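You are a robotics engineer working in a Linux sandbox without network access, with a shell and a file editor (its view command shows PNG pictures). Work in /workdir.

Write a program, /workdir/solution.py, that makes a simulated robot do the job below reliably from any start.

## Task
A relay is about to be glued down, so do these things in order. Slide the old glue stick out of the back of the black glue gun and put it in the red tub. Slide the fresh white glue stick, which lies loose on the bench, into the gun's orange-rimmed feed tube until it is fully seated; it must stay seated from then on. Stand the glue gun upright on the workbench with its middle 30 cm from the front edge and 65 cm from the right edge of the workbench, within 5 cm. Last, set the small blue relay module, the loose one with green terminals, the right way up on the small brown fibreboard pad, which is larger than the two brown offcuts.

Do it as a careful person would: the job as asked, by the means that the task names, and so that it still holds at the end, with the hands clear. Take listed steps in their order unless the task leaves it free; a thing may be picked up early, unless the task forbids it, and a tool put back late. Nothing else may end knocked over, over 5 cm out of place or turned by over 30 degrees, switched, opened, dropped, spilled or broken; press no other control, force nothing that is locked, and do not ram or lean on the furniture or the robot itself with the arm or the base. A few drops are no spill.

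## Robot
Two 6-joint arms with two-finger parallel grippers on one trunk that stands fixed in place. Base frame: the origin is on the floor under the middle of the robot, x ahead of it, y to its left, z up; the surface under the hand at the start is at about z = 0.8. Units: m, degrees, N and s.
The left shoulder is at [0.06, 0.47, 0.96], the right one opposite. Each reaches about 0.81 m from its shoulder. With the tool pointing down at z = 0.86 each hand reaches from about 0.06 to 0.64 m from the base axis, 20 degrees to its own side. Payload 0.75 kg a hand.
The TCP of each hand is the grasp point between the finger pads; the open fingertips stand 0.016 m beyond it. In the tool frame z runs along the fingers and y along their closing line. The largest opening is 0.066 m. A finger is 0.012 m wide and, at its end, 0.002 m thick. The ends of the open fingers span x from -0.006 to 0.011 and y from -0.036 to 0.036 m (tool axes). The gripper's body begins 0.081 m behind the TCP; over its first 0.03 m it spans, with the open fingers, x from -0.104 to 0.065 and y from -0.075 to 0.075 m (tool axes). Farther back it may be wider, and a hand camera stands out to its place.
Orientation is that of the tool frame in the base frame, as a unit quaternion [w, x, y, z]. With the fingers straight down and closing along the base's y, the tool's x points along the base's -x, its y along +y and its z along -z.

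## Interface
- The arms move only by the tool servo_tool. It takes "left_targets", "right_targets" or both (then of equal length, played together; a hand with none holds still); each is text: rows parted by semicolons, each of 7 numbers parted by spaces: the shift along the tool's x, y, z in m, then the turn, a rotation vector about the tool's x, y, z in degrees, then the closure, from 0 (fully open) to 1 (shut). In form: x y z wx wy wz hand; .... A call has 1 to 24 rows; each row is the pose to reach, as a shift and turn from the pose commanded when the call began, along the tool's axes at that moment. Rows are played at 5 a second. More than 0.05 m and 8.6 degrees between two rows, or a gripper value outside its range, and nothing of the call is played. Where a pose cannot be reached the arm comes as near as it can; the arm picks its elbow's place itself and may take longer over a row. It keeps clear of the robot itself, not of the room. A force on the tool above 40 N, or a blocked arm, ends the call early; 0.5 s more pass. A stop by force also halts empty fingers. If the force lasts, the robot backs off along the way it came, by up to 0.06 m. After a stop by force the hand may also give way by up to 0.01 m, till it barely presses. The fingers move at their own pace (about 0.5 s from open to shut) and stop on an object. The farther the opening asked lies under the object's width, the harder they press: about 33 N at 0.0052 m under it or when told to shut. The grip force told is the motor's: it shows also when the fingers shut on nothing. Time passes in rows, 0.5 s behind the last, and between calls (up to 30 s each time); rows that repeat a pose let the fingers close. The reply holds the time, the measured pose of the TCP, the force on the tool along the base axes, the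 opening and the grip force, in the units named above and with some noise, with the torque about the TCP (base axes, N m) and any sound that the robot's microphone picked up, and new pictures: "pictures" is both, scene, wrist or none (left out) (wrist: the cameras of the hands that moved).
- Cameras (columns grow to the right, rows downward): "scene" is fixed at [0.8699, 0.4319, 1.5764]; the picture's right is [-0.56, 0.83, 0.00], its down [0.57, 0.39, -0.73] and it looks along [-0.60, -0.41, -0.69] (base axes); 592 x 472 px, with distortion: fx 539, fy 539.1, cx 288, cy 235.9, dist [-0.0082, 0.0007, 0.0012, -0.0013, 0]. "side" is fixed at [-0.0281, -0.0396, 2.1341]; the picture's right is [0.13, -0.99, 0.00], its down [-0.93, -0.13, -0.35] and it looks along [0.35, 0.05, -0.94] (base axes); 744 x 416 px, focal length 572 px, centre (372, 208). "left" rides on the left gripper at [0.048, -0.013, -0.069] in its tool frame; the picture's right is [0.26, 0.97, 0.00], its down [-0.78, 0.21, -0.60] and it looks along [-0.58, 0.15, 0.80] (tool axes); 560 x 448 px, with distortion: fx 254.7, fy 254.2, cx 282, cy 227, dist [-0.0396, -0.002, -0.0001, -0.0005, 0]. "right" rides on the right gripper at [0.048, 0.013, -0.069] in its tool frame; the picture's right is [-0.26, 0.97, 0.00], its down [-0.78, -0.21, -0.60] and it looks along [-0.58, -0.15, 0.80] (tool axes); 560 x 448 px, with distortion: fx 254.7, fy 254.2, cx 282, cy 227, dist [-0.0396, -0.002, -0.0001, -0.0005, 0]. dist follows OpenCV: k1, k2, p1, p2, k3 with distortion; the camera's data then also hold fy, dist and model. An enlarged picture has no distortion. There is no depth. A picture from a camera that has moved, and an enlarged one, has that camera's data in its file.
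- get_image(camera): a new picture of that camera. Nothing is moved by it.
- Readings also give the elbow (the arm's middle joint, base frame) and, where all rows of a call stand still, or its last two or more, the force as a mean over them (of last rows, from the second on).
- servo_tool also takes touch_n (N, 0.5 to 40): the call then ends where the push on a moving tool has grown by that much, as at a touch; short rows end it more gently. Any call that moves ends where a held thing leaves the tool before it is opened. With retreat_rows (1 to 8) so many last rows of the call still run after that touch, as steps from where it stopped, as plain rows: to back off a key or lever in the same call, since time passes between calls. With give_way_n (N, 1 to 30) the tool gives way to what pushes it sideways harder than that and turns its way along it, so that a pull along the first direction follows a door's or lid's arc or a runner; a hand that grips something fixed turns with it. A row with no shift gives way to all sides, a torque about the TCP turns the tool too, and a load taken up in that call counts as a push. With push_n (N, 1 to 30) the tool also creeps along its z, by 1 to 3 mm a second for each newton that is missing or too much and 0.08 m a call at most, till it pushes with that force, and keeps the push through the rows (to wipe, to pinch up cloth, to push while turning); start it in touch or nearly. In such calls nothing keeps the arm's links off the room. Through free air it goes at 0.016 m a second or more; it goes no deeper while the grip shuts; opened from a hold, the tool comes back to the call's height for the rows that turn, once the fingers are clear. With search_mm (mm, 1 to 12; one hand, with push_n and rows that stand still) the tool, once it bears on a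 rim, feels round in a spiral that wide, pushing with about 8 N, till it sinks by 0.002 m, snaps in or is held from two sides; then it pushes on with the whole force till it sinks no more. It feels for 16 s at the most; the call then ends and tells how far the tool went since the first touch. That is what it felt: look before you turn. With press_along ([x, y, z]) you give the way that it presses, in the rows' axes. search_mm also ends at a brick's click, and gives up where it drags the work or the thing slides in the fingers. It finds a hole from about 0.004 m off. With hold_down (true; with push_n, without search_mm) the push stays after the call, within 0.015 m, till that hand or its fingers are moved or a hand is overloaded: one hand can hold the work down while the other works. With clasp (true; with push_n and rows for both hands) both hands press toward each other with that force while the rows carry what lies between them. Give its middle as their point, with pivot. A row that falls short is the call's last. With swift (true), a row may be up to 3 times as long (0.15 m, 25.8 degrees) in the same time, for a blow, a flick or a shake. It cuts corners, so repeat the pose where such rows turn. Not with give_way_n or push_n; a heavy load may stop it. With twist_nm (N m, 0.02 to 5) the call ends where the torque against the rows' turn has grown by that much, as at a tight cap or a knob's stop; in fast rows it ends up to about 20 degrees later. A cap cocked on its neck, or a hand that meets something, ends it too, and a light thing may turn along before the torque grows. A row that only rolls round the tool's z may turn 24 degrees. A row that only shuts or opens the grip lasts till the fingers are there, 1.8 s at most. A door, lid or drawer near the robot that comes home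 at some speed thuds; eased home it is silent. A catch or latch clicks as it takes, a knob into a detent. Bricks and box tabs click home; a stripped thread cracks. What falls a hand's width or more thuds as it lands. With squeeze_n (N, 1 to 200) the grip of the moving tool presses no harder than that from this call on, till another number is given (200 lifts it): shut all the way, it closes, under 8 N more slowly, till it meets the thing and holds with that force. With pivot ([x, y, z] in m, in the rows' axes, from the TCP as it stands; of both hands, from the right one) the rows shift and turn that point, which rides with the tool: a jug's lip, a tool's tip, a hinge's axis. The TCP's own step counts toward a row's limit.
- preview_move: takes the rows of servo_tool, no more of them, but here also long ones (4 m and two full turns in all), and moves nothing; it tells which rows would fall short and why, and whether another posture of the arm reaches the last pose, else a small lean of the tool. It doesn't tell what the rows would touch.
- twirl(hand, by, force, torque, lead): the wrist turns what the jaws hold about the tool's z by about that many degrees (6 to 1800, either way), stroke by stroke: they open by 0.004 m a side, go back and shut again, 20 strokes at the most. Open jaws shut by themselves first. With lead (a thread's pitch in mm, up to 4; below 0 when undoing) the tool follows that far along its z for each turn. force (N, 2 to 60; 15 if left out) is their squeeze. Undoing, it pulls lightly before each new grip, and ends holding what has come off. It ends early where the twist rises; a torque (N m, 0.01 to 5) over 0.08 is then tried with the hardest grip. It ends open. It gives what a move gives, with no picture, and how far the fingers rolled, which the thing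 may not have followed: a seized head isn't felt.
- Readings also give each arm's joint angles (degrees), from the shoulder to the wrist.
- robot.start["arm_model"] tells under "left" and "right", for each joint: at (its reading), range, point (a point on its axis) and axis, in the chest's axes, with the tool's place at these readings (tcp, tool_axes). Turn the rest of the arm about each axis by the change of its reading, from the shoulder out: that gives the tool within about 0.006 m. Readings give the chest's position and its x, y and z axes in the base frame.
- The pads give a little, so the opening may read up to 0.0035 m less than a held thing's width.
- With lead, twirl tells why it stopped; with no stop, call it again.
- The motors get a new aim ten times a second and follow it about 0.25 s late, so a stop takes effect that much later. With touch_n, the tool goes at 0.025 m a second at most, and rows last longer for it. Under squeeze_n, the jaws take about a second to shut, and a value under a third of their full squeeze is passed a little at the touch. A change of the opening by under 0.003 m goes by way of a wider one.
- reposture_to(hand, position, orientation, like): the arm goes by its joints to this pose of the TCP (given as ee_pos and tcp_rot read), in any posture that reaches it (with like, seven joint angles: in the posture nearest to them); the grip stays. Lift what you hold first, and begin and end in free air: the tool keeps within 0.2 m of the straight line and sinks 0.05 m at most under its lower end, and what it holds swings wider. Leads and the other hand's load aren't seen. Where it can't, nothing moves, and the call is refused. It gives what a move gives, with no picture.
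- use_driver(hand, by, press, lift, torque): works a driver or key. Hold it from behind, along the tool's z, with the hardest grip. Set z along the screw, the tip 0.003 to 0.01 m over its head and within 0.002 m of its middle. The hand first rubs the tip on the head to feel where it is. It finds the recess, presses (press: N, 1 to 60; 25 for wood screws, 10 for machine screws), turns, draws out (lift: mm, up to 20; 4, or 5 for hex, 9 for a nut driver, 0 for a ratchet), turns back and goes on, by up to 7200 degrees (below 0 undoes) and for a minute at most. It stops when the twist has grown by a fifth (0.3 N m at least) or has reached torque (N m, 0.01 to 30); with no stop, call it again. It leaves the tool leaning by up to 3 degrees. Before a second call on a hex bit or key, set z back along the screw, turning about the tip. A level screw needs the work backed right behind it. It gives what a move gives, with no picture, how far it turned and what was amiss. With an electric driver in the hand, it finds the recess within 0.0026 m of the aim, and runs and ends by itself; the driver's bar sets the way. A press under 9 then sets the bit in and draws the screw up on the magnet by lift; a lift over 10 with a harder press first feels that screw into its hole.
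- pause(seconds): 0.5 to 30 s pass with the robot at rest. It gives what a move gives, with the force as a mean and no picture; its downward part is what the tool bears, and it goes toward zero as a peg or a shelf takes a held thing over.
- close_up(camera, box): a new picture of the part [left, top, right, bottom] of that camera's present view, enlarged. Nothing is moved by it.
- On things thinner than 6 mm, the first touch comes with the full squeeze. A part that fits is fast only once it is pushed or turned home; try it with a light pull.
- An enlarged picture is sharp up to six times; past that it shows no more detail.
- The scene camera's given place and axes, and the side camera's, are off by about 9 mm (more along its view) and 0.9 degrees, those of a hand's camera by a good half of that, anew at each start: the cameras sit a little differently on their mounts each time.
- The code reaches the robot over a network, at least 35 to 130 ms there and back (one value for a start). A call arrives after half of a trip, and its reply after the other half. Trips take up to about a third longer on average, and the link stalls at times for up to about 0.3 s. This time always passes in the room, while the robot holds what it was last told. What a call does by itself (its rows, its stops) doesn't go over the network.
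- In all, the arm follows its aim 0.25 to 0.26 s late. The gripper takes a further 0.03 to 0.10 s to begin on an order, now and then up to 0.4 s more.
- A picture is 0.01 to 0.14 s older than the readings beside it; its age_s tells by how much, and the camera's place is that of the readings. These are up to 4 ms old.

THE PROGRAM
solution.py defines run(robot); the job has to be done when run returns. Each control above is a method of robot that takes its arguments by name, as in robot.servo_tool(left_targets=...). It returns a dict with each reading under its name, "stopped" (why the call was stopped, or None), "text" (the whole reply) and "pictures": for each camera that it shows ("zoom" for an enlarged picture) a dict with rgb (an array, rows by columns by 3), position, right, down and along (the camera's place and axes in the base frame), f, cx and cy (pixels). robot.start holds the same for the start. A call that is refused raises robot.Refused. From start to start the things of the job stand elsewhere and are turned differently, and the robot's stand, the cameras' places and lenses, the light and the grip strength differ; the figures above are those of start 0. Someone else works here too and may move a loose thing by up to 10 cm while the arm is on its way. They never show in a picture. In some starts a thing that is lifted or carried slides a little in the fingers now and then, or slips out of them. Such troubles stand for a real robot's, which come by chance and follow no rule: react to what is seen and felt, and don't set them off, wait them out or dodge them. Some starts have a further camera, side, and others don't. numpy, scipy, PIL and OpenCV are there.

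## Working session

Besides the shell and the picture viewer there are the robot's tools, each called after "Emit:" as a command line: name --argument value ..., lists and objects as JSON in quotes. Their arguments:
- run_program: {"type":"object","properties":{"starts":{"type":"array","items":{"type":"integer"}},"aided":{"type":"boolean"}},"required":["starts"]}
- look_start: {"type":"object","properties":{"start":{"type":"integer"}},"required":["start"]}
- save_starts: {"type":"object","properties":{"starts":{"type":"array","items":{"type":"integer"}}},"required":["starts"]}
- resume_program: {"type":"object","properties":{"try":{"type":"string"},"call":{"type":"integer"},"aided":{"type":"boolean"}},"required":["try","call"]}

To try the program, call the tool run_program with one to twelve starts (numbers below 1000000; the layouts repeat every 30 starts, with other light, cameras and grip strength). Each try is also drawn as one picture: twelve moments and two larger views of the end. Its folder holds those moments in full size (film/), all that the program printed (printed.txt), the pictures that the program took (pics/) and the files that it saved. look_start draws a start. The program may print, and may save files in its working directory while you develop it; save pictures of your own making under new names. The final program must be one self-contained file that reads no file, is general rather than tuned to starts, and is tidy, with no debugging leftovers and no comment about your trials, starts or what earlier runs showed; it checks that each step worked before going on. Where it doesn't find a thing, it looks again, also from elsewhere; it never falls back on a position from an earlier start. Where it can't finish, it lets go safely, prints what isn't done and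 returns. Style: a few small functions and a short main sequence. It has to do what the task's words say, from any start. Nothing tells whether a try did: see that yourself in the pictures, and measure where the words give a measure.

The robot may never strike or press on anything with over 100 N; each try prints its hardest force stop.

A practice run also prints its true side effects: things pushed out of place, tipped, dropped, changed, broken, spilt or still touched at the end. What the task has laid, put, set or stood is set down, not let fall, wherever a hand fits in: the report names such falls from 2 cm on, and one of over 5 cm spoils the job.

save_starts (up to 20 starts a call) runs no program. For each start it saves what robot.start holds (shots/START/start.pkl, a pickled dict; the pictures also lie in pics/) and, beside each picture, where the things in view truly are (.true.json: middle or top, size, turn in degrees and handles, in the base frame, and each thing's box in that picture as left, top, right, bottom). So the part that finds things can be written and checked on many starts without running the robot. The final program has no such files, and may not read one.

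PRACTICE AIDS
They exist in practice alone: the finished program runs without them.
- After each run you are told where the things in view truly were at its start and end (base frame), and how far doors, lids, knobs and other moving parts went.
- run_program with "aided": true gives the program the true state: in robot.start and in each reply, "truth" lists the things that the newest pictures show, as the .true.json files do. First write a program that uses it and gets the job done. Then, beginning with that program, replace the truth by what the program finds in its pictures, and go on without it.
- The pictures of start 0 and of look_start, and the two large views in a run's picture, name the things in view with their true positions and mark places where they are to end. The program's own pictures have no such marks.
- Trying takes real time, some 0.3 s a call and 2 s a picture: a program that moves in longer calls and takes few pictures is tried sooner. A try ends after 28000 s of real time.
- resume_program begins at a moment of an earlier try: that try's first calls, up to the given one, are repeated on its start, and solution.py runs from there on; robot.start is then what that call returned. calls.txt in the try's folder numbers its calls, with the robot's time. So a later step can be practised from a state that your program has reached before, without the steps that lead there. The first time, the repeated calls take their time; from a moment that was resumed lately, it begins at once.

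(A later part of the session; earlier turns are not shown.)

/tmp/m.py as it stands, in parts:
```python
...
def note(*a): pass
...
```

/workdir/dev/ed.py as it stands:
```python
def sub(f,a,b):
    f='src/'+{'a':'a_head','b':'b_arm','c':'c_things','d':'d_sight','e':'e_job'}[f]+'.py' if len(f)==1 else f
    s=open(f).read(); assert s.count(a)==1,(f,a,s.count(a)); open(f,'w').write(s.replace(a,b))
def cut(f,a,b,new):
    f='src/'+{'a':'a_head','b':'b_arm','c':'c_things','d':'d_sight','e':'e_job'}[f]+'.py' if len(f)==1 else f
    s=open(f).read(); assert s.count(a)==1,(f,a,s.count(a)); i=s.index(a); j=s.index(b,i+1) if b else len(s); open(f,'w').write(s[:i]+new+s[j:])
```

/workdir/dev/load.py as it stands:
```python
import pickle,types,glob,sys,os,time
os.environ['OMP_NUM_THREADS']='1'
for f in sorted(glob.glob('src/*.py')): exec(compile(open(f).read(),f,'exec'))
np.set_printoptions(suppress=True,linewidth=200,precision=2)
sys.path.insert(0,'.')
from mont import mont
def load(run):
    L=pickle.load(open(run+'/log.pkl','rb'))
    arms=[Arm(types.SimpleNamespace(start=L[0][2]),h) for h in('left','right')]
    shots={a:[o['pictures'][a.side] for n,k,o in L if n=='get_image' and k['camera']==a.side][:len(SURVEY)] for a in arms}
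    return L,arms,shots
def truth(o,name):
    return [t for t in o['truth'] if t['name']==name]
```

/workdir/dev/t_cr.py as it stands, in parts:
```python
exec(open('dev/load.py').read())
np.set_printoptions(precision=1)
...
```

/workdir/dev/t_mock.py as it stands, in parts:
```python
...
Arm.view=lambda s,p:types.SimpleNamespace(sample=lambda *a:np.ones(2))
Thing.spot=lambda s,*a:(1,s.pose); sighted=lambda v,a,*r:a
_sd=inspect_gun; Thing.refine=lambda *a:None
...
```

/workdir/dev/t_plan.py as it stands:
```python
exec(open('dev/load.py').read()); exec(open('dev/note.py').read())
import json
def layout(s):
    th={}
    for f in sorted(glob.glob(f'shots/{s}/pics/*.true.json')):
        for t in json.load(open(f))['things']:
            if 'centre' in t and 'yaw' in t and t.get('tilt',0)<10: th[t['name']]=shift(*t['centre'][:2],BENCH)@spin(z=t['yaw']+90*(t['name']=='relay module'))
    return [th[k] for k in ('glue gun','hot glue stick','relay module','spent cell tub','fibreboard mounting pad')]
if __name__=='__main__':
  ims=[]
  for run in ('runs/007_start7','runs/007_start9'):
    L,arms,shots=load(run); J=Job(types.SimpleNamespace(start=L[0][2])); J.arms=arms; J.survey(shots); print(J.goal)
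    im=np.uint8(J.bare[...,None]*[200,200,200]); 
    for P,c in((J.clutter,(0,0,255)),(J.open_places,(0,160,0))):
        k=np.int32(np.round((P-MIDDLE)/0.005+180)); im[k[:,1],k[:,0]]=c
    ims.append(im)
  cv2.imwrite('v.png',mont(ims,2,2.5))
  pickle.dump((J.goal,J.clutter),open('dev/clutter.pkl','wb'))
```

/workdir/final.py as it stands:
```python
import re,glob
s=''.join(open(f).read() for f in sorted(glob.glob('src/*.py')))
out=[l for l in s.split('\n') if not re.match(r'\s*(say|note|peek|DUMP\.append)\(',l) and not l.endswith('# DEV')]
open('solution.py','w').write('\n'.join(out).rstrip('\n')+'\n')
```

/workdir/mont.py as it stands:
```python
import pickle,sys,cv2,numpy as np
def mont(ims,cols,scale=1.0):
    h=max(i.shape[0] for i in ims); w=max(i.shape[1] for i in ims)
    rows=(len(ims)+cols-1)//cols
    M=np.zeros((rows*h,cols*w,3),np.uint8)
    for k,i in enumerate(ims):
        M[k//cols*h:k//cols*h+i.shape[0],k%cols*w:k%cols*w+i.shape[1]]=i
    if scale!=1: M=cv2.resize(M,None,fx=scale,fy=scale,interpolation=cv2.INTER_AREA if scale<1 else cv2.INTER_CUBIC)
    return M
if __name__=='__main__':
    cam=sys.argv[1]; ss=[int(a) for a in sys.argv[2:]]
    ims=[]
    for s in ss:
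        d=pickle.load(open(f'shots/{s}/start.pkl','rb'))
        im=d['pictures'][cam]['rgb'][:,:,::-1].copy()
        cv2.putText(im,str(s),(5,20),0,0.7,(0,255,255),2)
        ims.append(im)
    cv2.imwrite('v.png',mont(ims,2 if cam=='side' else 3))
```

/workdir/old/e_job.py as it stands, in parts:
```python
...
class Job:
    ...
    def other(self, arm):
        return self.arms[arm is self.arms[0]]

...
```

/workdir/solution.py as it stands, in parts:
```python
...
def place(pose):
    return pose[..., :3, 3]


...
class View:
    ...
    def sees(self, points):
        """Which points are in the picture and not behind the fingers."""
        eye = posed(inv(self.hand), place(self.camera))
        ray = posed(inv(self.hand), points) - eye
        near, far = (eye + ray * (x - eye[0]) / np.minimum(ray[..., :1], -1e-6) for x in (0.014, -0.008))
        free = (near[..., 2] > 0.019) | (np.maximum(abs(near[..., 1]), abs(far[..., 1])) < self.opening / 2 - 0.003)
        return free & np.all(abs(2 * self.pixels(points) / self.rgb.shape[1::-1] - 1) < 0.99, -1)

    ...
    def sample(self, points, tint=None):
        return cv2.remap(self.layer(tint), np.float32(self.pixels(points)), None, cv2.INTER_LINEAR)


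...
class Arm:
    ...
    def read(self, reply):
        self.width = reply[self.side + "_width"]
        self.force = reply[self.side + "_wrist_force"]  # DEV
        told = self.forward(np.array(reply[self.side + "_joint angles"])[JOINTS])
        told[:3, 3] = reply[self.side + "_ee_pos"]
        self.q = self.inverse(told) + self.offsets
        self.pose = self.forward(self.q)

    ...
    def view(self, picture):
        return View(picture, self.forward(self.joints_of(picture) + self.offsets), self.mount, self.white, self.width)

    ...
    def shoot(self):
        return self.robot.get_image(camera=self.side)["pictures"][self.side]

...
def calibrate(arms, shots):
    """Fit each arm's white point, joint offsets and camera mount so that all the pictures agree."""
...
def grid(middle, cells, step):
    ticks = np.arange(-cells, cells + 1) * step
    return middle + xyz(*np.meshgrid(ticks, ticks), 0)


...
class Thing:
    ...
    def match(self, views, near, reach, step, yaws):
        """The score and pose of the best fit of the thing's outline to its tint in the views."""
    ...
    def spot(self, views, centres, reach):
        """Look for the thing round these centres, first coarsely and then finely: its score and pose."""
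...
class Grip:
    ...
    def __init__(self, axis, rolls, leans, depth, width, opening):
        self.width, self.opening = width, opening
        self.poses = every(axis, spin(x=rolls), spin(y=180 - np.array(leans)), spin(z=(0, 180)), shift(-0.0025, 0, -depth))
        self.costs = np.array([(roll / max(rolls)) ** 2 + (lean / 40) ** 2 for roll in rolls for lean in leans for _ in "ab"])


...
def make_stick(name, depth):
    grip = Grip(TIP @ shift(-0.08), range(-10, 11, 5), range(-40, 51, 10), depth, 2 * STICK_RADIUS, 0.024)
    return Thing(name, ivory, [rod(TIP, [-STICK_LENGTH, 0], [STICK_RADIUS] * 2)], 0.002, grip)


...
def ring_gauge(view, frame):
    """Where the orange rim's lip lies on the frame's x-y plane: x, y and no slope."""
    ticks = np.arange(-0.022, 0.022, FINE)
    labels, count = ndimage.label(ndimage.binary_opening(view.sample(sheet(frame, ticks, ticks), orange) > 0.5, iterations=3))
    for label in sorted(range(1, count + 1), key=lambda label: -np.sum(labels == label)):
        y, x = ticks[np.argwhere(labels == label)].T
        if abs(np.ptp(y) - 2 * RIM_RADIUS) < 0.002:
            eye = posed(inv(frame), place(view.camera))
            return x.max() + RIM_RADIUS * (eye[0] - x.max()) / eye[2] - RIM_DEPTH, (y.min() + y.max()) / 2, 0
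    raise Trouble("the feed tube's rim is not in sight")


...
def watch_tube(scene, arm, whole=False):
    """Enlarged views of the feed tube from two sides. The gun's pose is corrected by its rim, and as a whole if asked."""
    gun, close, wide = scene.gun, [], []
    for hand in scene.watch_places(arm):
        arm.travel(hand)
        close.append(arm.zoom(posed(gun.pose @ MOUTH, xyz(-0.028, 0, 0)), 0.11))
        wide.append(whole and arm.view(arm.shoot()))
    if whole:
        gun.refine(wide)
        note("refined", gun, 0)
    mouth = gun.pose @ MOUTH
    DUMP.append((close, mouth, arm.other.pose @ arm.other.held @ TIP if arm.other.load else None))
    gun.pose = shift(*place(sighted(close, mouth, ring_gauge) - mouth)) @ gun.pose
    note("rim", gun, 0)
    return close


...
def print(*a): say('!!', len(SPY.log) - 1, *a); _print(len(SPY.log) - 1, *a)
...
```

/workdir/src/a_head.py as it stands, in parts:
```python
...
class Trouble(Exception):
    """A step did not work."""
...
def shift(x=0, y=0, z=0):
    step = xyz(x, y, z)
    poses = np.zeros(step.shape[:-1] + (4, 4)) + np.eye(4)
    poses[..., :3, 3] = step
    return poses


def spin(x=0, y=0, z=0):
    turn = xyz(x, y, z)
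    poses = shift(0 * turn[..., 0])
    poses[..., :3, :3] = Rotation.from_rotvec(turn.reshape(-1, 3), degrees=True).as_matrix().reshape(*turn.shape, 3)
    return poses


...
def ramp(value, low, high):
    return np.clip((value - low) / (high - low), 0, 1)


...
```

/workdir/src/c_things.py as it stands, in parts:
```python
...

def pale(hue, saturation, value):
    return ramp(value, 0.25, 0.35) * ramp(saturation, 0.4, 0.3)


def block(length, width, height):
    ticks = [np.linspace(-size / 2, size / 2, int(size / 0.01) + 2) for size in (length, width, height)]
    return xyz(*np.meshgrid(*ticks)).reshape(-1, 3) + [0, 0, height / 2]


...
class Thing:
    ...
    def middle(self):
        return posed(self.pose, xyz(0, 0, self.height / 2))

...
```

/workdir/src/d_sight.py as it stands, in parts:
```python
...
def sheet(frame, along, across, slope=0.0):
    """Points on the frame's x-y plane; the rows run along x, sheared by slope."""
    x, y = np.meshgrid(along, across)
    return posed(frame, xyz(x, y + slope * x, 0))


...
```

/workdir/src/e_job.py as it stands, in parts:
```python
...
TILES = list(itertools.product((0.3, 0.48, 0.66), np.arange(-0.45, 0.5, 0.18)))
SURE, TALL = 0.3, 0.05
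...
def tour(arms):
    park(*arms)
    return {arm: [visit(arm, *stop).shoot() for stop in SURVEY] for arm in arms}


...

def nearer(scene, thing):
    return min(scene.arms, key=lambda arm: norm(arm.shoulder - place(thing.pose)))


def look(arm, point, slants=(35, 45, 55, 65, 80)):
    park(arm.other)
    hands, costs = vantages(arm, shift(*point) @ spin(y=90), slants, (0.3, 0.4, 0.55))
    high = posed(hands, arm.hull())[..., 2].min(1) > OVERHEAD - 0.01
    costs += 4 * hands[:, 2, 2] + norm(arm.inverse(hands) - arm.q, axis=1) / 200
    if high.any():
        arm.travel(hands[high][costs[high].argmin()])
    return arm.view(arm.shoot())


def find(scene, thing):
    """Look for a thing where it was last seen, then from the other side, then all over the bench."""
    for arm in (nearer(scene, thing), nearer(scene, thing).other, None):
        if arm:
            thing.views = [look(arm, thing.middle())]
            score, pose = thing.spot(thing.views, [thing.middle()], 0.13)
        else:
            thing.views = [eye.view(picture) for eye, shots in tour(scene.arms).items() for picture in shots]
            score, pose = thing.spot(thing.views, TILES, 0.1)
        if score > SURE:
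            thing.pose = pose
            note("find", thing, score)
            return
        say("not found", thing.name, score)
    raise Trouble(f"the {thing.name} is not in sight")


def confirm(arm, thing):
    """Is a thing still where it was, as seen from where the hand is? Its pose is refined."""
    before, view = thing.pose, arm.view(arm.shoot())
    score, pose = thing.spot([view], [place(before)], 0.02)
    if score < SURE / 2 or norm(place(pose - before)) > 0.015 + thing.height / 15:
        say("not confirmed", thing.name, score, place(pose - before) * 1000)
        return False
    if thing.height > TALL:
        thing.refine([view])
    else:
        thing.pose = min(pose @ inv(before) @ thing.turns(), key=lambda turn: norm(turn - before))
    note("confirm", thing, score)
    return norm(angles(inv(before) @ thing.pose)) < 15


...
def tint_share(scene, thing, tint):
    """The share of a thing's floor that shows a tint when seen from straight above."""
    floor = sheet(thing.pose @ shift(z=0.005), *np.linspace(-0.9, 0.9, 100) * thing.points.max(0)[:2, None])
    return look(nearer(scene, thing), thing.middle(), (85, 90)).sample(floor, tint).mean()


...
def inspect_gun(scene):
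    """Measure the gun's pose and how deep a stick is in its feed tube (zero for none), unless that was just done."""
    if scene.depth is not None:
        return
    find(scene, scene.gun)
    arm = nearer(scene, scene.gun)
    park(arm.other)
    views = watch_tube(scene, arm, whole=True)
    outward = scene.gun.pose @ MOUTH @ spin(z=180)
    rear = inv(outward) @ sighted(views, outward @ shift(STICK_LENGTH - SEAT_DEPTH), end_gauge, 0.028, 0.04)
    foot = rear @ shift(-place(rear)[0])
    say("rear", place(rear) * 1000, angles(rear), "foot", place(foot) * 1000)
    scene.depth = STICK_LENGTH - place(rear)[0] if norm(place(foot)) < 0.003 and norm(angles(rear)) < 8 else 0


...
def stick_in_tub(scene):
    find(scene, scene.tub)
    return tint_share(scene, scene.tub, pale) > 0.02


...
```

Emit:
run_program --starts '[3000,109,113]' --aided true

```text
start 3000: the program ran to its end; ended at 910 s after 555 calls; force stops 0; side effects: none; picture: runs/027_start3000/film.png
truly, at the start (base frame, m): hot glue stick middle [0.621, 0.146, 0.904], turned 113.0 degrees; spent cell tub middle [0.355, -0.232, 0.82], turned 10.0 degrees; hot glue stick middle [0.468, 0.108, 0.804], turned -130.0 degrees; glue gun feed tube top [0.608, 0.175, 0.866], turned -96.0 degrees; glue gun middle [0.619, 0.151, 0.86], turned 113.0 degrees; workbench middle [0.67, 0.26, 0.4], turned -90.0 degrees; relay module middle [0.27, -0.076, 0.808], turned 162.0 degrees; fibreboard mounting pad middle [0.345, 0.289, 0.803], turned -96.0 degrees; test button middle [0.566, -0.189, 0.823], slid to -0.0 (shut 0.0, open 0.002); cell tester middle [0.579, -0.16, 0.815], turned -90.0 degrees; fan test button middle [0.538, 0.298, 0.825], slid to -0.0 (shut 0.0, open 0.002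); speed dial middle [0.538, 0.355, 0.829], turned to 0.0 degrees (shut 0.0, open 240.0); cap middle [0.365, -0.45, 0.929], turned -90.0 degrees; tester bay spring middle [0.605, -0.192, 0.822], slid to -0.0016 (shut -0.002, open 0.001); charge switch middle [0.538, 0.405, 0.824], turned to -12.0 degrees (shut -12.0, open 12.0); red motor wire middle [0.608, 0.293, 0.838]
truly, at the end (base frame, m): hot glue stick middle [0.353, -0.232, 0.806], turned 158.0 degrees; spent cell tub middle [0.355, -0.232, 0.82], turned 10.0 degrees; hot glue stick middle [0.516, 0.021, 0.903], turned -179.0 degrees; glue gun feed tube top [0.485, 0.021, 0.864], turned -29.0 degrees; glue gun middle [0.512, 0.021, 0.858], turned 180.0 degrees; workbench middle [0.67, 0.26, 0.4], turned -90.0 degrees; relay module middle [0.343, 0.292, 0.814], turned 115.0 degrees; fibreboard mounting pad middle [0.345, 0.29, 0.803], turned -95.0 degrees; cap middle [0.365, -0.45, 0.929], turned -90.0 degrees; bottle of rinse water middle [0.365, -0.45, 0.868], turned -90.0 degrees; lab beaker middle [0.38, -0.555, 0.847], turned -90.0 degrees; flux cleaning toothbrush middle [0.275, -0.5, 0.808], turned -82.0 degrees; load switch middle [0.538, 0.45, 0.824], turned to -12.0 degrees (shut -12.0, open 12.0); charge switch middle [0.538, 0.405, 0.824], turned to -12.0 degrees (shut -12.0, open 12.0); speed dial middle [0.538, 0.355, 0.829], turned to 0.0 degrees (shut 0.0, open 240.0); fan test button middle [0.538, 0.298, 0.825], slid to -0.0 (shut 0.0, open 0.002)
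truly, parts that move: test button slides from 0 (shut) to 2 (open) mm: -0 at the start, -0 to -0 on the way, -0 at the end; fan test button slides from 0 (shut) to 2 (open) mm: -0 at the start, -0 to -0 on the way, -0 at the end; speed dial turns from 0 (shut) to 240 (open) degrees: 0 at the start, 0 to 0 on the way, 0 at the end; tester bay spring slides from -2 (shut) to 1 (open) mm: -1.6 at the start, -1.6 to -1.6 on the way, -1.6 at the end; charge switch turns from -12 (shut) to 12 (open) degrees: -12 at the start, -12 to -12 on the way, -12 at the end; load switch turns from -12 (shut) to 12 (open) degrees: -12 at the start, -12 to -12 on the way, -12 at the end; glue gun trigger turns from 0 (shut) to 16 (open) degrees: -0 at the start, -0 to -0 on the way, -0 at the end; centre holder bay spring slides from -2 (shut) to 1 (open) mm: -0.1 at the start, -0.1 to -0.1 on the way, -0.1 at the end
104 While trying to slide the old stick out of the gun and put it in the tub: the old stick is not in the fingers
214 While trying to slide the fresh stick into the feed tube until it is seated: the fresh stick is not in the fingers
444 While trying to set the relay the right way up on the pad: the relay is not in the fingers

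start 109: the program ran to its end; ended at 938 s after 595 calls; force stops 0; side effects: glue stick was dropped, not set down; glue stick was dropped, not set down; picture: runs/027_start109/film.png
truly, at the start (base frame, m): hot glue stick middle [0.621, 0.096, 0.904], turned 113.0 degrees; spent cell tub middle [0.442, -0.2, 0.82], turned -134.0 degrees; hot glue stick middle [0.33, 0.016, 0.804], turned -19.0 degrees; glue gun feed tube top [0.608, 0.125, 0.866], turned -96.0 degrees; glue gun middle [0.619, 0.101, 0.86], turned 113.0 degrees; workbench middle [0.67, 0.21, 0.4], turned -90.0 degrees; relay module middle [0.333, -0.104, 0.808], turned 26.0 degrees; fibreboard mounting pad middle [0.367, 0.218, 0.803], turned -45.0 degrees; fan test button middle [0.538, 0.248, 0.825], slid to -0.0 (shut 0.0, open 0.002); speed dial middle [0.538, 0.305, 0.829], turned to 0.0 degrees (shut 0.0, open 240.0); test button middle [0.566, -0.239, 0.823], slid to -0.0 (shut 0.0, open 0.002); cell tester middle [0.58, -0.21, 0.815], turned -90.0 degrees; red motor wire middle [0.607, 0.243, 0.838]; charge switch middle [0.538, 0.355, 0.824], turned to -12.0 degrees (shut -12.0, open 12.0); glue gun trigger middle [0.618, 0.102, 0.839], turned to -0.0 degrees (shut 0.0, open 16.0); battery board middle [0.59, 0.285, 0.822], turned -90.0 degrees
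truly, at the end (base frame, m): hot glue stick middle [0.439, -0.203, 0.806], turned -103.0 degrees; spent cell tub middle [0.442, -0.2, 0.82], turned -134.0 degrees; hot glue stick middle [0.23, -0.329, 0.804], turned -29.0 degrees; glue gun feed tube top [0.424, 0.067, 0.864], turned -38.0 degrees; glue gun middle [0.45, 0.063, 0.858], turned 171.0 degrees; workbench middle [0.67, 0.21, 0.4], turned -90.0 degrees; relay module middle [0.333, -0.104, 0.808], turned 26.0 degrees; fibreboard mounting pad middle [0.367, 0.218, 0.803], turned -45.0 degrees; cap middle [0.365, -0.5, 0.929], turned -90.0 degrees; bottle of rinse water middle [0.365, -0.5, 0.868], turned -90.0 degrees; flux cleaning toothbrush middle [0.275, -0.55, 0.808], turned -82.0 degrees; lab beaker middle [0.38, -0.605, 0.847], turned -90.0 degrees; load switch middle [0.538, 0.4, 0.824], turned to -12.0 degrees (shut -12.0, open 12.0); charge switch middle [0.538, 0.355, 0.824], turned to -12.0 degrees (shut -12.0, open 12.0); fibreboard offcut middle [0.53, 0.55, 0.801], turned -20.0 degrees; speed dial middle [0.538, 0.305, 0.829], turned to 0.0 degrees (shut 0.0, open 240.0)
truly, parts that move: fan test button slides from 0 (shut) to 2 (open) mm: -0 at the start, -0 to -0 on the way, -0 at the end; speed dial turns from 0 (shut) to 240 (open) degrees: 0 at the start, 0 to 0 on the way, 0 at the end; test button slides from 0 (shut) to 2 (open) mm: -0 at the start, -0 to -0 on the way, -0 at the end; charge switch turns from -12 (shut) to 12 (open) degrees: -12 at the start, -12 to -12 on the way, -12 at the end; glue gun trigger turns from 0 (shut) to 16 (open) degrees: -0 at the start, -0 to -0 on the way, -0 at the end; load switch turns from -12 (shut) to 12 (open) degrees: -12 at the start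, -12 to -12 on the way, -12 at the end; back holder bay spring slides from -2 (shut) to 1 (open) mm: -0.1 at the start, -0.1 to -0.1 on the way, -0.1 at the end; tester bay spring slides from -2 (shut) to 1 (open) mm: -1.6 at the start, -1.6 to -1.6 on the way, -1.6 at the end
107 While trying to slide the old stick out of the gun and put it in the tub: the old stick is not in the fingers
217 While trying to slide the fresh stick into the feed tube until it is seated: the fresh stick is not in the fingers
275 While trying to slide the fresh stick into the feed tube until it is seated: the fresh stick is not in sight
327 While trying to slide the fresh stick into the feed tube until it is seated: the fresh stick is not in sight
379 While trying to slide the fresh stick into the feed tube until it is seated: the fresh stick is not in sight
431 While trying to slide the fresh stick into the feed tube until it is seated: the fresh stick is not in sight
483 While trying to slide the fresh stick into the feed tube until it is seated: the fresh stick is not in sight
535 While trying to slide the fresh stick into the feed tube until it is seated: the fresh stick is not in sight
587 While trying to slide the fresh stick into the feed tube until it is seated: the fresh stick is not in sight
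595 Not done: slide the fresh stick into the feed tube until it is seated
595 Not done: stand the glue gun at its place with the fresh stick still seated
595 Not done: set the relay the right way up on the pad

start 113: the program ran to its end; ended at 855 s after 526 calls; force stops 0; side effects: none; picture: runs/027_start113/film.png
truly, at the start (base frame, m): hot glue stick middle [0.671, 0.146, 0.904], turned 113.0 degrees; spent cell tub middle [0.496, -0.228, 0.82], turned -159.0 degrees; hot glue stick middle [0.331, 0.088, 0.804], turned -62.0 degrees; glue gun feed tube top [0.658, 0.175, 0.866], turned -96.0 degrees; glue gun middle [0.669, 0.151, 0.86], turned 113.0 degrees; workbench middle [0.72, 0.26, 0.4], turned -90.0 degrees; relay module middle [0.343, -0.009, 0.808], turned 42.0 degrees; fibreboard mounting pad middle [0.453, 0.242, 0.803], turned 43.0 degrees; cap middle [0.415, -0.45, 0.929], turned -90.0 degrees; test button middle [0.616, -0.189, 0.823], slid to -0.0 (shut 0.0, open 0.002); fan test button middle [0.588, 0.298, 0.825], slid to -0.0 (shut 0.0, open 0.002); cell tester middle [0.629, -0.16, 0.815], turned -90.0 degrees
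truly, at the end (base frame, m): hot glue stick middle [0.584, -0.199, 0.804], turned 89.0 degrees; spent cell tub middle [0.496, -0.228, 0.82], turned -159.0 degrees; hot glue stick middle [0.568, 0.022, 0.903], turned 176.0 degrees; glue gun feed tube top [0.537, 0.023, 0.864], turned -32.0 degrees; glue gun middle [0.563, 0.022, 0.858], turned 177.0 degrees; workbench middle [0.72, 0.26, 0.4], turned -90.0 degrees; relay module middle [0.453, 0.243, 0.814], turned 120.0 degrees; fibreboard mounting pad middle [0.453, 0.242, 0.803], turned 43.0 degrees; cap middle [0.415, -0.45, 0.929], turned -90.0 degrees; bottle of rinse water middle [0.415, -0.45, 0.868], turned -90.0 degrees; flux cleaning toothbrush middle [0.325, -0.5, 0.808], turned -82.0 degrees; lab beaker middle [0.43, -0.555, 0.847], turned -90.0 degrees; load switch middle [0.588, 0.45, 0.824], turned to -12.0 degrees (shut -12.0, open 12.0); charge switch middle [0.588, 0.405, 0.824], turned to -12.0 degrees (shut -12.0, open 12.0); speed dial middle [0.588, 0.355, 0.829], turned to 0.0 degrees (shut 0.0, open 240.0)
truly, parts that move: test button slides from 0 (shut) to 2 (open) mm: -0 at the start, -0 to -0 on the way, -0 at the end; fan test button slides from 0 (shut) to 2 (open) mm: -0 at the start, -0 to -0 on the way, -0 at the end; load switch turns from -12 (shut) to 12 (open) degrees: -12 at the start, -12 to -12 on the way, -12 at the end; charge switch turns from -12 (shut) to 12 (open) degrees: -12 at the start, -12 to -12 on the way, -12 at the end; speed dial turns from 0 (shut) to 240 (open) degrees: 0 at the start, 0 to 0 on the way, 0 at the end; glue gun trigger turns from 0 (shut) to 16 (open) degrees: -0 at the start, -0 to -0 on the way, -0 at the end; tester bay spring slides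 from -2 (shut) to 1 (open) mm: -1.6 at the start, -1.6 to -1.6 on the way, -1.6 at the end; centre holder bay spring slides from -2 (shut) to 1 (open) mm: -0.1 at the start, -0.1 to -0.1 on the way, -0.1 at the end
103 While trying to slide the old stick out of the gun and put it in the tub: the old stick is not in the fingers
133 While trying to slide the old stick out of the gun and put it in the tub: the old stick is out of reach
159 While trying to slide the old stick out of the gun and put it in the tub: the old stick is out of reach
184 While trying to slide the old stick out of the gun and put it in the tub: the old stick is out of reach
209 While trying to slide the old stick out of the gun and put it in the tub: the old stick is out of reach
256 While trying to slide the fresh stick into the feed tube until it is seated: the fresh stick is not in the fingers
283 While trying to slide the fresh stick into the feed tube until it is seated: the fresh stick is no longer where it was
451 While trying to set the relay the right way up on the pad: the relay is not in the fingers
```

```bash
cd /workdir && cp final_v1.py solution.py; grep -E 'DROP|share|find tub|find old|not found' runs/027_start113/say.txt | cut -c1-120 | head -24; grep -E 'DROP|not found' runs/027_start109/say.txt | head -12; cat > dev/t_lost.py <<'EOF'
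exec(open('dev/load.py').read())
say=note=lambda *a:None
L,arms,shots=load('runs/027_start109'); calibrate(arms,shots); A={a.side:a for a in arms}
views=[A[k['camera']].view(o['pictures'][k['camera']]) for n,k,o in L[:276] if n=='get_image'][-14:]
st=make_stick('s',0.01); c=np.array([0.23,-0.329,0.8035]); g=grid(c,70,0.001); ims=[]
for v in views:
    if v.sees(g).mean()>0.3:
        print(st.match([v],c,0.01,0.002,[-29])[0].round(2),end=' ')
        ims+=[np.uint8(np.clip(v.sample(g)[...,::-1]*220*v.sees(g)[...,None],0,255)),np.uint8(v.sample(g,ivory)*255)[...,None].repeat(3,2)]
s,p=st.spot(views,[c],0.03); print('all',s,place(p))
L,arms,shots=load('runs/027_start113')
for n,k,o in L[210:240]:
    if n=='get_image': ims.append(cv2.resize(o['pictures'][k['camera']]['rgb'][:300,130:430,::-1],(141,141)))
cv2.imwrite('v.png',mont(ims,8,1.3))
EOF
timeout 300 python dev/t_lost.py
```

```text
DROP old stick [ 537.6 -184.2  987.5]
[127] find tub 0.87 at [ 494.5 -225.5  800. ] 21.1 lean 0.0 err [-1.5  2.5  0. ] 0.1 tilt 0
share tub 0.017265689
[133] find old stick 0.35 at [ 578.9 -195.4  800. ] 95.0 lean 0.0 err [-5.1  3.6 -0.5] 6.0 tilt 149
[153] find tub 0.87 at [ 494.5 -225.5  800. ] 21.1 lean 0.0 err [-1.5  2.5  0. ] 0.1 tilt 0
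share tub 0.019508298
[159] find old stick 0.43 at [ 579.5 -195.4  800. ] 92.6 lean 0.0 err [-4.5  3.6 -0.5] 3.6 tilt 149
[178] find tub 0.87 at [ 494.5 -225.5  800. ] 21.1 lean 0.0 err [-1.5  2.5  0. ] 0.1 tilt 0
share tub 0.019138712
[184] find old stick 0.43 at [ 579.5 -197.   800. ] 92.6 lean 0.0 err [-4.5  2.  -0.5] 3.6 tilt 149
[203] find tub 0.87 at [ 494.5 -225.5  800. ] 21.1 lean 0.0 err [-1.5  2.5  0. ] 0.1 tilt 0
share tub 0.019563356
[209] find old stick 0.41 at [ 579.7 -195.6  800. ] 92.6 lean 0.0 err [-4.3  3.4 -0.5] 3.6 tilt 149
[229] find tub 0.87 at [ 494.5 -225.5  800. ] 21.1 lean 0.0 err [-1.5  2.5  0. ] 0.1 tilt 0
share tub 0.021162814
DROP fresh stick [ 382.5   12.9 1033.4]
DROP relay [395.  122.7 855.1]
share pad 0.028031595
DROP old stick [ 470.2  -79.6 1023.7]
DROP fresh stick [ 371.4   22.8 1021.8]
not found fresh stick 0.0
not found fresh stick 0.0
not found fresh stick 0.1494392984267645
not found fresh stick 0.05429337264696969
not found fresh stick 0.0
not found fresh stick 0.16327115743956286
not found fresh stick 0.11503871191631664
not found fresh stick 0.0
not found fresh stick 0.1605550926494878
not found fresh stick 0.0
0.35 0.4 0.57 all 0.1494392984267645 [ 0.24 -0.32  0.8 ]
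```

View /workdir/v.png

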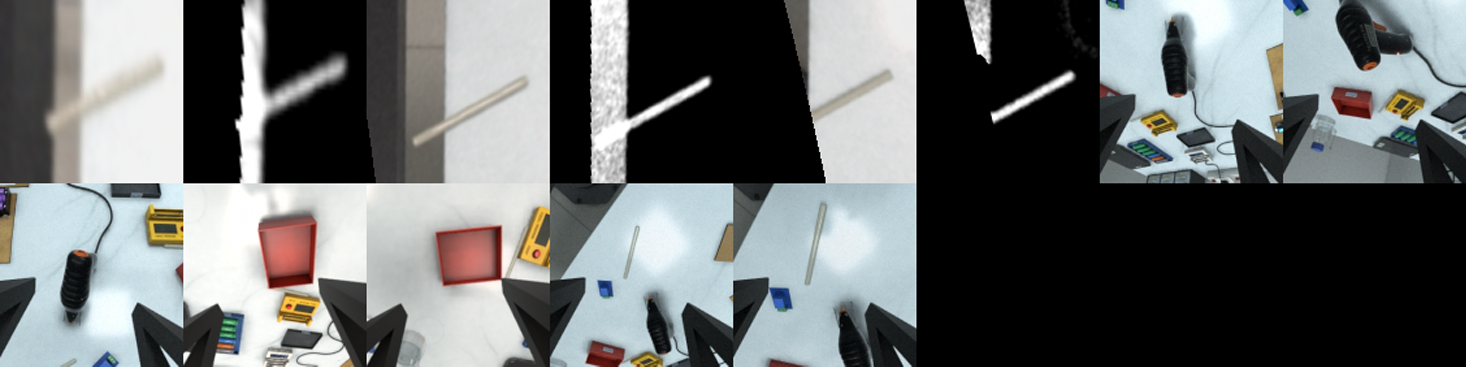

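```bash
cd /workdir && python - <<'EOF'
exec(open('dev/ed.py').read())
cut('e','def find(scene','def confirm','''def likely_places(scene, thing):
    """Where a thing was last seen, then where a tour of the whole bench suggests."""
    yield thing.middle()
    views = [arm.view(picture) for arm, shots in tour(scene.arms).items() for picture in shots]
    yield place(thing.spot(views, TILES, 0.1)[1])


def find(scene, thing):
    """Look for a thing at each likely place, with one hand and then with the other."""
    for point in likely_places(scene, thing):
        for arm in (nearer(scene, point), nearer(scene, point).other):
            thing.views = [look(arm, point)]
            score, pose = thing.spot(thing.views, [point], 0.13)
            if score > SURE:
                thing.pose = pose
                note("find", thing, score)
                return
            say("not found", thing.name, score)
    raise Trouble(f"the {thing.name} is not in sight")


''')
cut('e','def nearer(scene','def look(arm','''def nearer(scene, point):
    return min(scene.arms, key=lambda arm: norm(arm.shoulder - point))


''')
sub('e','look(nearer(scene, thing), thing.middle(), (85, 90))','look(nearer(scene, thing.middle()), thing.middle(), (85, 90))')
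sub('e','nearer(scene, scene.gun)','nearer(scene, scene.gun.middle())')
cut('c','def pale(hue','def block','''def streak(hue, saturation, value):
    """Thin and pale amid strong colour."""
    return ramp(ndimage.grey_closing(saturation, 11) - saturation, 0.1, 0.2) * ramp(saturation, 0.45, 0.35)


''')
sub('e','scene.tub, pale) > 0.02','scene.tub, streak) > 0.025')
EOF
cat > dev/t_tub.py <<'EOF'
exec(open('dev/load.py').read())
import re
say=note=lambda *a:None
for r in sorted(glob.glob('runs/02[2567]*')):
    L,arms,shots=load(r); A={a.side:a for a in arms}; calibrate(arms,shots); T=open(r+'/say.txt').read().split('\n'); out=[]
    for a,b in zip(T,T[1:]):
        if b.startswith(('share tub','in tub')):
            i=int(re.match(r'\[(\d+)',a).group(1)); m=re.search(r'at \[(.*?)\] (\S+)',a); P=shift(*np.array(m.group(1).split(),float)/1000)@spin(z=float(m.group(2)))
            n,k,o=next(l for l in L[i+1:] if l[0]=='get_image'); v=A[k['camera']].view(o['pictures'][k['camera']])
            out.append(round(float(v.sample(sheet(P@shift(z=0.005),*np.linspace(-0.9,0.9,100)*np.array([[.055],[.045]])),streak).mean()),3))
    print(r[5:],out,flush=True)
EOF
timeout 560 python dev/t_tub.py
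```

```text
022_start10 [0.085]
022_start11 [0.096]
022_start12 [0.096]
022_start13 [0.089]
022_start14 [0.086]
022_start15 [0.087]
022_start16 [0.085]
022_start8 [0.097]
025_start4021 [0.088]
025_start5012 [0.094]
025_start7024 [0.093]
025_start8015 [0.087]
026_start11018 [0.095]
026_start112 [0.087]
026_start4021 [0.088]
026_start5012 [0.093]
027_start109 [0.001, 0.085]
027_start113 [0.0, 0.0, 0.0, 0.0, 0.0]
027_start3000 [0.0, 0.089]
```

```bash
cd /workdir && python - <<'EOF'
exec(open('dev/ed.py').read())
sub('c','''        self.costs = np.array([(roll / max(rolls)) ** 2 + (lean / 40) ** 2 for roll in rolls for lean in leans for _ in "ab"])''','''        self.costs = np.repeat([(roll / max(rolls)) ** 2 + (lean / 40) ** 2 for roll in rolls for lean in leans], 2)''')
sub('d','''    labels, count = ndimage.label(ndimage.binary_opening(view.sample(sheet(frame, ticks, ticks), orange) > 0.5, iterations=3))
''','''    rim = view.sample(sheet(frame, ticks, ticks), orange) > 0.5
    labels, count = ndimage.label(ndimage.binary_opening(rim, iterations=3))
''')
sub('e','''        wide.append(whole and arm.view(arm.shoot()))
''','''        if whole:
            wide.append(arm.view(arm.shoot()))
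''')
EOF
sed 's/^Thing.spot=lambda s,\*a:(1,s.pose)/_sc=[0,0,0]; Thing.spot=lambda s,*a:(_sc.pop() if _sc else 1,s.pose); Thing.match=lambda s,*a:(1,s.pose)/' -i dev/t_mock.py && timeout 200 python dev/t_mock.py 0 19 && python final.py && python -m py_compile solution.py && cp solution.py final_v2.py && wc solution.py; grep -n -E '\b(say|note|peek|DUMP|DEV|truth|RES|open|pickle)\(' solution.py; grep -n -E 'DEV|truth|DUMP' solution.py; python - <<'EOF'
import ast,re,collections,builtins
s=open('/workdir/solution.py').read(); t=ast.parse(s)
c=collections.Counter(re.findall(r'[A-Za-z_]\w*',s))
names=set()
for n in ast.walk(t):
    if isinstance(n,(ast.FunctionDef,ast.ClassDef,ast.ExceptHandler)): names.add(n.name)
    if isinstance(n,ast.Name) and isinstance(n.ctx,ast.Store): names.add(n.id)
    if isinstance(n,ast.Attribute) and isinstance(n.ctx,ast.Store): names.add(n.attr)
    if isinstance(n,ast.alias): names.add(n.asname or n.name)
    if isinstance(n,ast.arg): names.add(n.arg)
print('once',[n for n in names if c[n]==1])
print('undefined',{n.id for n in ast.walk(t) if isinstance(n,ast.Name)}-names-set(dir(builtins)))
EOF
grep -n '#' solution.py | grep -v -- '-----'
```

```text
0 GLUl2_ W6/0.5 [0.39 0.01]165 OLDr11^ W6/0.5 FREl9^ W7/0.5 W7/0.5 W5/0.5 GLUl1_ W5/0.3 RELl1_ W5/0.3 4s
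19 GLUl3_ W5/0.3 [0.45 0.06]165 OLDr11^ W5/0.3 FREl8^ W7/0.3 W8/0.5 W5/0.3 GLUl5_ W5/0.3 RELl2_ W5/0.3 4s
 1131  6103 51982 solution.py
once []
undefined set()
130:# How far each joint trails its order: degrees, and degrees per metre of the hand's leverage on it.
517:TIP = shift(STICK_LENGTH / 2, 0, STICK_RADIUS)  # a stick's leading end
518:MOUTH = shift(-0.0105, 0, 0.1135) @ spin(y=52)  # x runs into the gun's feed tube
602:MIDDLE = np.array([0.42, 0.02, BENCH])  # both hands work well here
603:CORD = xyz(np.arange(-0.18, -0.07, 0.01), 0, 0.005)  # in the gun's frame
739:# Hand places for looking over the bench: x, y (to the arm's own side), z, yaw (outward), lean.
995:# Each step looks first: it returns True if it sees its work done, and otherwise takes it further.
```

Emit:
run_program --starts '[21012,33013,45014,57015,69016,81027,93029,105002,117008,129004,141019,153025]'

```text
start 21012: the program ran to its end; ended at 547 s after 328 calls; force stops 0; side effects: none; picture: runs/028_start21012/film.png
truly, at the start (base frame, m): hot glue stick middle [0.621, 0.096, 0.904], turned 113.0 degrees; spent cell tub middle [0.369, -0.212, 0.82], turned 32.0 degrees; hot glue stick middle [0.318, 0.0, 0.804], turned 173.0 degrees; glue gun feed tube top [0.608, 0.125, 0.866], turned -96.0 degrees; glue gun middle [0.619, 0.101, 0.86], turned 113.0 degrees; workbench middle [0.67, 0.21, 0.4], turned -90.0 degrees; relay module middle [0.312, 0.068, 0.808], turned 43.0 degrees; fibreboard mounting pad middle [0.352, 0.266, 0.803], turned 30.0 degrees; test button middle [0.566, -0.239, 0.823], slid to -0.0 (shut 0.0, open 0.002); cell tester middle [0.579, -0.21, 0.815], turned -90.0 degrees; tester bay spring middle [0.605, -0.242, 0.822], slid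 to -0.0016 (shut -0.002, open 0.001); fan test button middle [0.538, 0.248, 0.825], slid to -0.0 (shut 0.0, open 0.002); speed dial middle [0.538, 0.305, 0.829], turned to 0.0 degrees (shut 0.0, open 240.0); cap middle [0.365, -0.5, 0.929], turned -90.0 degrees; charge switch middle [0.538, 0.355, 0.824], turned to -12.0 degrees (shut -12.0, open 12.0); red motor wire middle [0.607, 0.243, 0.838]
truly, at the end (base frame, m): hot glue stick middle [0.37, -0.212, 0.806], turned 1.0 degrees; spent cell tub middle [0.371, -0.211, 0.82], turned 32.0 degrees; hot glue stick middle [0.522, -0.027, 0.903], turned 0.0 degrees; glue gun feed tube top [0.491, -0.027, 0.864], turned -29.0 degrees; glue gun middle [0.517, -0.027, 0.858], turned 180.0 degrees; workbench middle [0.67, 0.21, 0.4], turned -90.0 degrees; relay module middle [0.352, 0.266, 0.814], turned 45.0 degrees; fibreboard mounting pad middle [0.352, 0.266, 0.803], turned 30.0 degrees; cap middle [0.365, -0.5, 0.929], turned -90.0 degrees; bottle of rinse water middle [0.365, -0.5, 0.868], turned -90.0 degrees; flux cleaning toothbrush middle [0.275, -0.55, 0.808], turned -82.0 degrees; lab beaker middle [0.38, -0.605, 0.847], turned -90.0 degrees; load switch middle [0.538, 0.4, 0.824], turned to -12.0 degrees (shut -12.0, open 12.0); charge switch middle [0.538, 0.355, 0.824], turned to -12.0 degrees (shut -12.0, open 12.0); fibreboard offcut middle [0.53, 0.55, 0.801], turned -20.0 degrees; speed dial middle [0.538, 0.305, 0.829], turned to 0.0 degrees (shut 0.0, open 240.0)
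truly, parts that move: test button slides from 0 (shut) to 2 (open) mm: -0 at the start, -0 to -0 on the way, -0 at the end; tester bay spring slides from -2 (shut) to 1 (open) mm: -1.6 at the start, -1.6 to -1.6 on the way, -1.6 at the end; fan test button slides from 0 (shut) to 2 (open) mm: -0 at the start, -0 to -0 on the way, -0 at the end; speed dial turns from 0 (shut) to 240 (open) degrees: 0 at the start, 0 to 0 on the way, 0 at the end; charge switch turns from -12 (shut) to 12 (open) degrees: -12 at the start, -12 to -12 on the way, -12 at the end; load switch turns from -12 (shut) to 12 (open) degrees: -12 at the start, -12 to -12 on the way, -12 at the end; glue gun trigger turns from 0 (shut) to 16 (open) degrees: -0 at the start, -0 to -0 on the way, -0 at the end; back holder bay spring slides from -2 (shut) to 1 (open) mm: -0.1 at the start, -0.1 to -0.1 on the way, -0.1 at the end

start 33013: the program ran to its end; ended at 575 s after 327 calls; force stops 0; side effects: none; picture: runs/028_start33013/film.png
truly, at the start (base frame, m): hot glue stick middle [0.621, 0.096, 0.904], turned 113.0 degrees; spent cell tub middle [0.432, -0.221, 0.82], turned 27.0 degrees; hot glue stick middle [0.323, -0.025, 0.804], turned -80.0 degrees; glue gun feed tube top [0.608, 0.125, 0.866], turned -96.0 degrees; glue gun middle [0.619, 0.101, 0.86], turned 113.0 degrees; workbench middle [0.67, 0.21, 0.4], turned -90.0 degrees; relay module middle [0.374, -0.082, 0.808], turned -11.0 degrees; fibreboard mounting pad middle [0.424, 0.239, 0.803], turned 13.0 degrees; fan test button middle [0.538, 0.248, 0.825], slid to -0.0 (shut 0.0, open 0.002); speed dial middle [0.538, 0.305, 0.829], turned to 0.0 degrees (shut 0.0, open 240.0); red motor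 wire middle [0.607, 0.243, 0.838]; glue gun trigger middle [0.618, 0.102, 0.839], turned to -0.0 degrees (shut 0.0, open 16.0); charge switch middle [0.538, 0.355, 0.824], turned to -12.0 degrees (shut -12.0, open 12.0); battery board middle [0.59, 0.285, 0.822], turned -90.0 degrees; lithium cell with the torn sleeve middle [0.626, 0.176, 0.814], turned 92.0 degrees; black battery wire middle [0.626, 0.248, 0.831]
truly, at the end (base frame, m): hot glue stick middle [0.431, -0.221, 0.806], turned -121.0 degrees; spent cell tub middle [0.432, -0.221, 0.82], turned 27.0 degrees; hot glue stick middle [0.519, -0.033, 0.903], turned 177.0 degrees; glue gun feed tube top [0.487, -0.032, 0.864], turned -31.0 degrees; glue gun middle [0.514, -0.033, 0.858], turned 178.0 degrees; workbench middle [0.67, 0.21, 0.4], turned -90.0 degrees; relay module middle [0.426, 0.238, 0.814], turned -33.0 degrees; fibreboard mounting pad middle [0.424, 0.239, 0.803], turned 13.0 degrees; cap middle [0.365, -0.5, 0.929], turned -90.0 degrees; bottle of rinse water middle [0.365, -0.5, 0.868], turned -90.0 degrees; flux cleaning toothbrush middle [0.275, -0.55, 0.808], turned -82.0 degrees; lab beaker middle [0.38, -0.605, 0.847], turned -90.0 degrees; load switch middle [0.538, 0.4, 0.824], turned to -12.0 degrees (shut -12.0, open 12.0); charge switch middle [0.538, 0.355, 0.824], turned to -12.0 degrees (shut -12.0, open 12.0); fibreboard offcut middle [0.53, 0.55, 0.801], turned -20.0 degrees; speed dial middle [0.538, 0.305, 0.829], turned to 0.0 degrees (shut 0.0, open 240.0)
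truly, parts that move: fan test button slides from 0 (shut) to 2 (open) mm: -0 at the start, -0 to -0 on the way, -0 at the end; speed dial turns from 0 (shut) to 240 (open) degrees: 0 at the start, 0 to 0 on the way, 0 at the end; glue gun trigger turns from 0 (shut) to 16 (open) degrees: -0 at the start, -0 to -0 on the way, -0 at the end; charge switch turns from -12 (shut) to 12 (open) degrees: -12 at the start, -12 to -12 on the way, -12 at the end; load switch turns from -12 (shut) to 12 (open) degrees: -12 at the start, -12 to -12 on the way, -12 at the end; test button slides from 0 (shut) to 2 (open) mm: -0 at the start, -0 to -0 on the way, -0 at the end; back holder bay spring slides from -2 (shut) to 1 (open) mm: -0.1 at the start, -0.1 to -0.1 on the way, -0.1 at the end; tester bay spring slides from -2 (shut) to 1 (open) mm: -1.6 at the start, -1.6 to -1.6 on the way, -1.6 at the end

start 45014: the program ran to its end; ended at 549 s after 328 calls; force stops 0; side effects: glue gun tipped; picture: runs/028_start45014/film.png
truly, at the start (base frame, m): hot glue stick middle [0.671, 0.146, 0.904], turned 113.0 degrees; spent cell tub middle [0.45, -0.174, 0.82], turned 71.0 degrees; hot glue stick middle [0.38, 0.045, 0.804], turned 174.0 degrees; glue gun feed tube top [0.658, 0.175, 0.866], turned -96.0 degrees; glue gun middle [0.669, 0.151, 0.86], turned 113.0 degrees; workbench middle [0.72, 0.26, 0.4], turned -90.0 degrees; relay module middle [0.286, 0.028, 0.808], turned 72.0 degrees; fibreboard mounting pad middle [0.358, 0.312, 0.803], turned -113.0 degrees; fan test button middle [0.588, 0.298, 0.825], slid to -0.0 (shut 0.0, open 0.002); test button middle [0.616, -0.189, 0.823], slid to -0.0 (shut 0.0, open 0.002); cap middle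 [0.415, -0.45, 0.929], turned -90.0 degrees; cell tester middle [0.63, -0.16, 0.815], turned -90.0 degrees; speed dial middle [0.588, 0.355, 0.829], turned to 0.0 degrees (shut 0.0, open 240.0)
truly, at the end (base frame, m): hot glue stick middle [0.455, -0.175, 0.806], turned 104.0 degrees; spent cell tub middle [0.45, -0.174, 0.82], turned 71.0 degrees; hot glue stick middle [0.38, 0.149, 0.803], turned 29.0 degrees; glue gun feed tube top [0.456, 0.119, 0.822], turned -59.0 degrees; glue gun middle [0.479, 0.104, 0.82], turned 161.0 degrees; workbench middle [0.72, 0.26, 0.4], turned -90.0 degrees; relay module middle [0.286, 0.028, 0.808], turned 72.0 degrees; fibreboard mounting pad middle [0.358, 0.312, 0.803], turned -113.0 degrees; cap middle [0.415, -0.45, 0.929], turned -90.0 degrees; bottle of rinse water middle [0.415, -0.45, 0.868], turned -90.0 degrees; flux cleaning toothbrush middle [0.325, -0.5, 0.808], turned -82.0 degrees; lab beaker middle [0.43, -0.555, 0.847], turned -90.0 degrees; load switch middle [0.588, 0.45, 0.824], turned to -12.0 degrees (shut -12.0, open 12.0); charge switch middle [0.588, 0.405, 0.824], turned to -12.0 degrees (shut -12.0, open 12.0); speed dial middle [0.588, 0.355, 0.829], turned to 0.0 degrees (shut 0.0, open 240.0)
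truly, parts that move: fan test button slides from 0 (shut) to 2 (open) mm: -0 at the start, -0 to -0 on the way, -0 at the end; test button slides from 0 (shut) to 2 (open) mm: -0 at the start, -0 to -0 on the way, -0 at the end; speed dial turns from 0 (shut) to 240 (open) degrees: 0 at the start, 0 to 0 on the way, 0 at the end; load switch turns from -12 (shut) to 12 (open) degrees: -12 at the start, -12 to -12 on the way, -12 at the end; charge switch turns from -12 (shut) to 12 (open) degrees: -12 at the start, -12 to -12 on the way, -12 at the end; glue gun trigger turns from 0 (shut) to 16 (open) degrees: -0 at the start, -0 to -0 on the way, -0 at the end; tester bay spring slides from -2 (shut) to 1 (open) mm: -1.6 at the start, -1.6 to -1.6 on the way, -1.6 at the end; front holder bay spring slides from -2 (shut) to 1 (open) mm: -0.1 at the start, -0.1 to -0.1 on the way, -0.1 at the end
While trying to slide the fresh stick into the feed tube until it is seated: the feed tube's rim is not in sight
While trying to slide the fresh stick into the feed tube until it is seated: the feed tube's rim is not in sight
While trying to slide the fresh stick into the feed tube until it is seated: the feed tube's rim is not in sight
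While trying to slide the fresh stick into the feed tube until it is seated: the feed tube's rim is not in sight
While trying to slide the fresh stick into the feed tube until it is seated: the feed tube's rim is not in sight
While trying to slide the fresh stick into the feed tube until it is seated: the feed tube's rim is not in sight
While trying to slide the fresh stick into the feed tube until it is seated: the feed tube's rim is not in sight
While trying to slide the fresh stick into the feed tube until it is seated: the feed tube's rim is not in sight
Not done: slide the fresh stick into the feed tube until it is seated
Not done: stand the glue gun at its place with the fresh stick still seated
Not done: set the relay the right way up on the pad

start 57015: the program ran to its end; ended at 545 s after 322 calls; force stops 0; side effects: none; picture: runs/028_start57015/film.png
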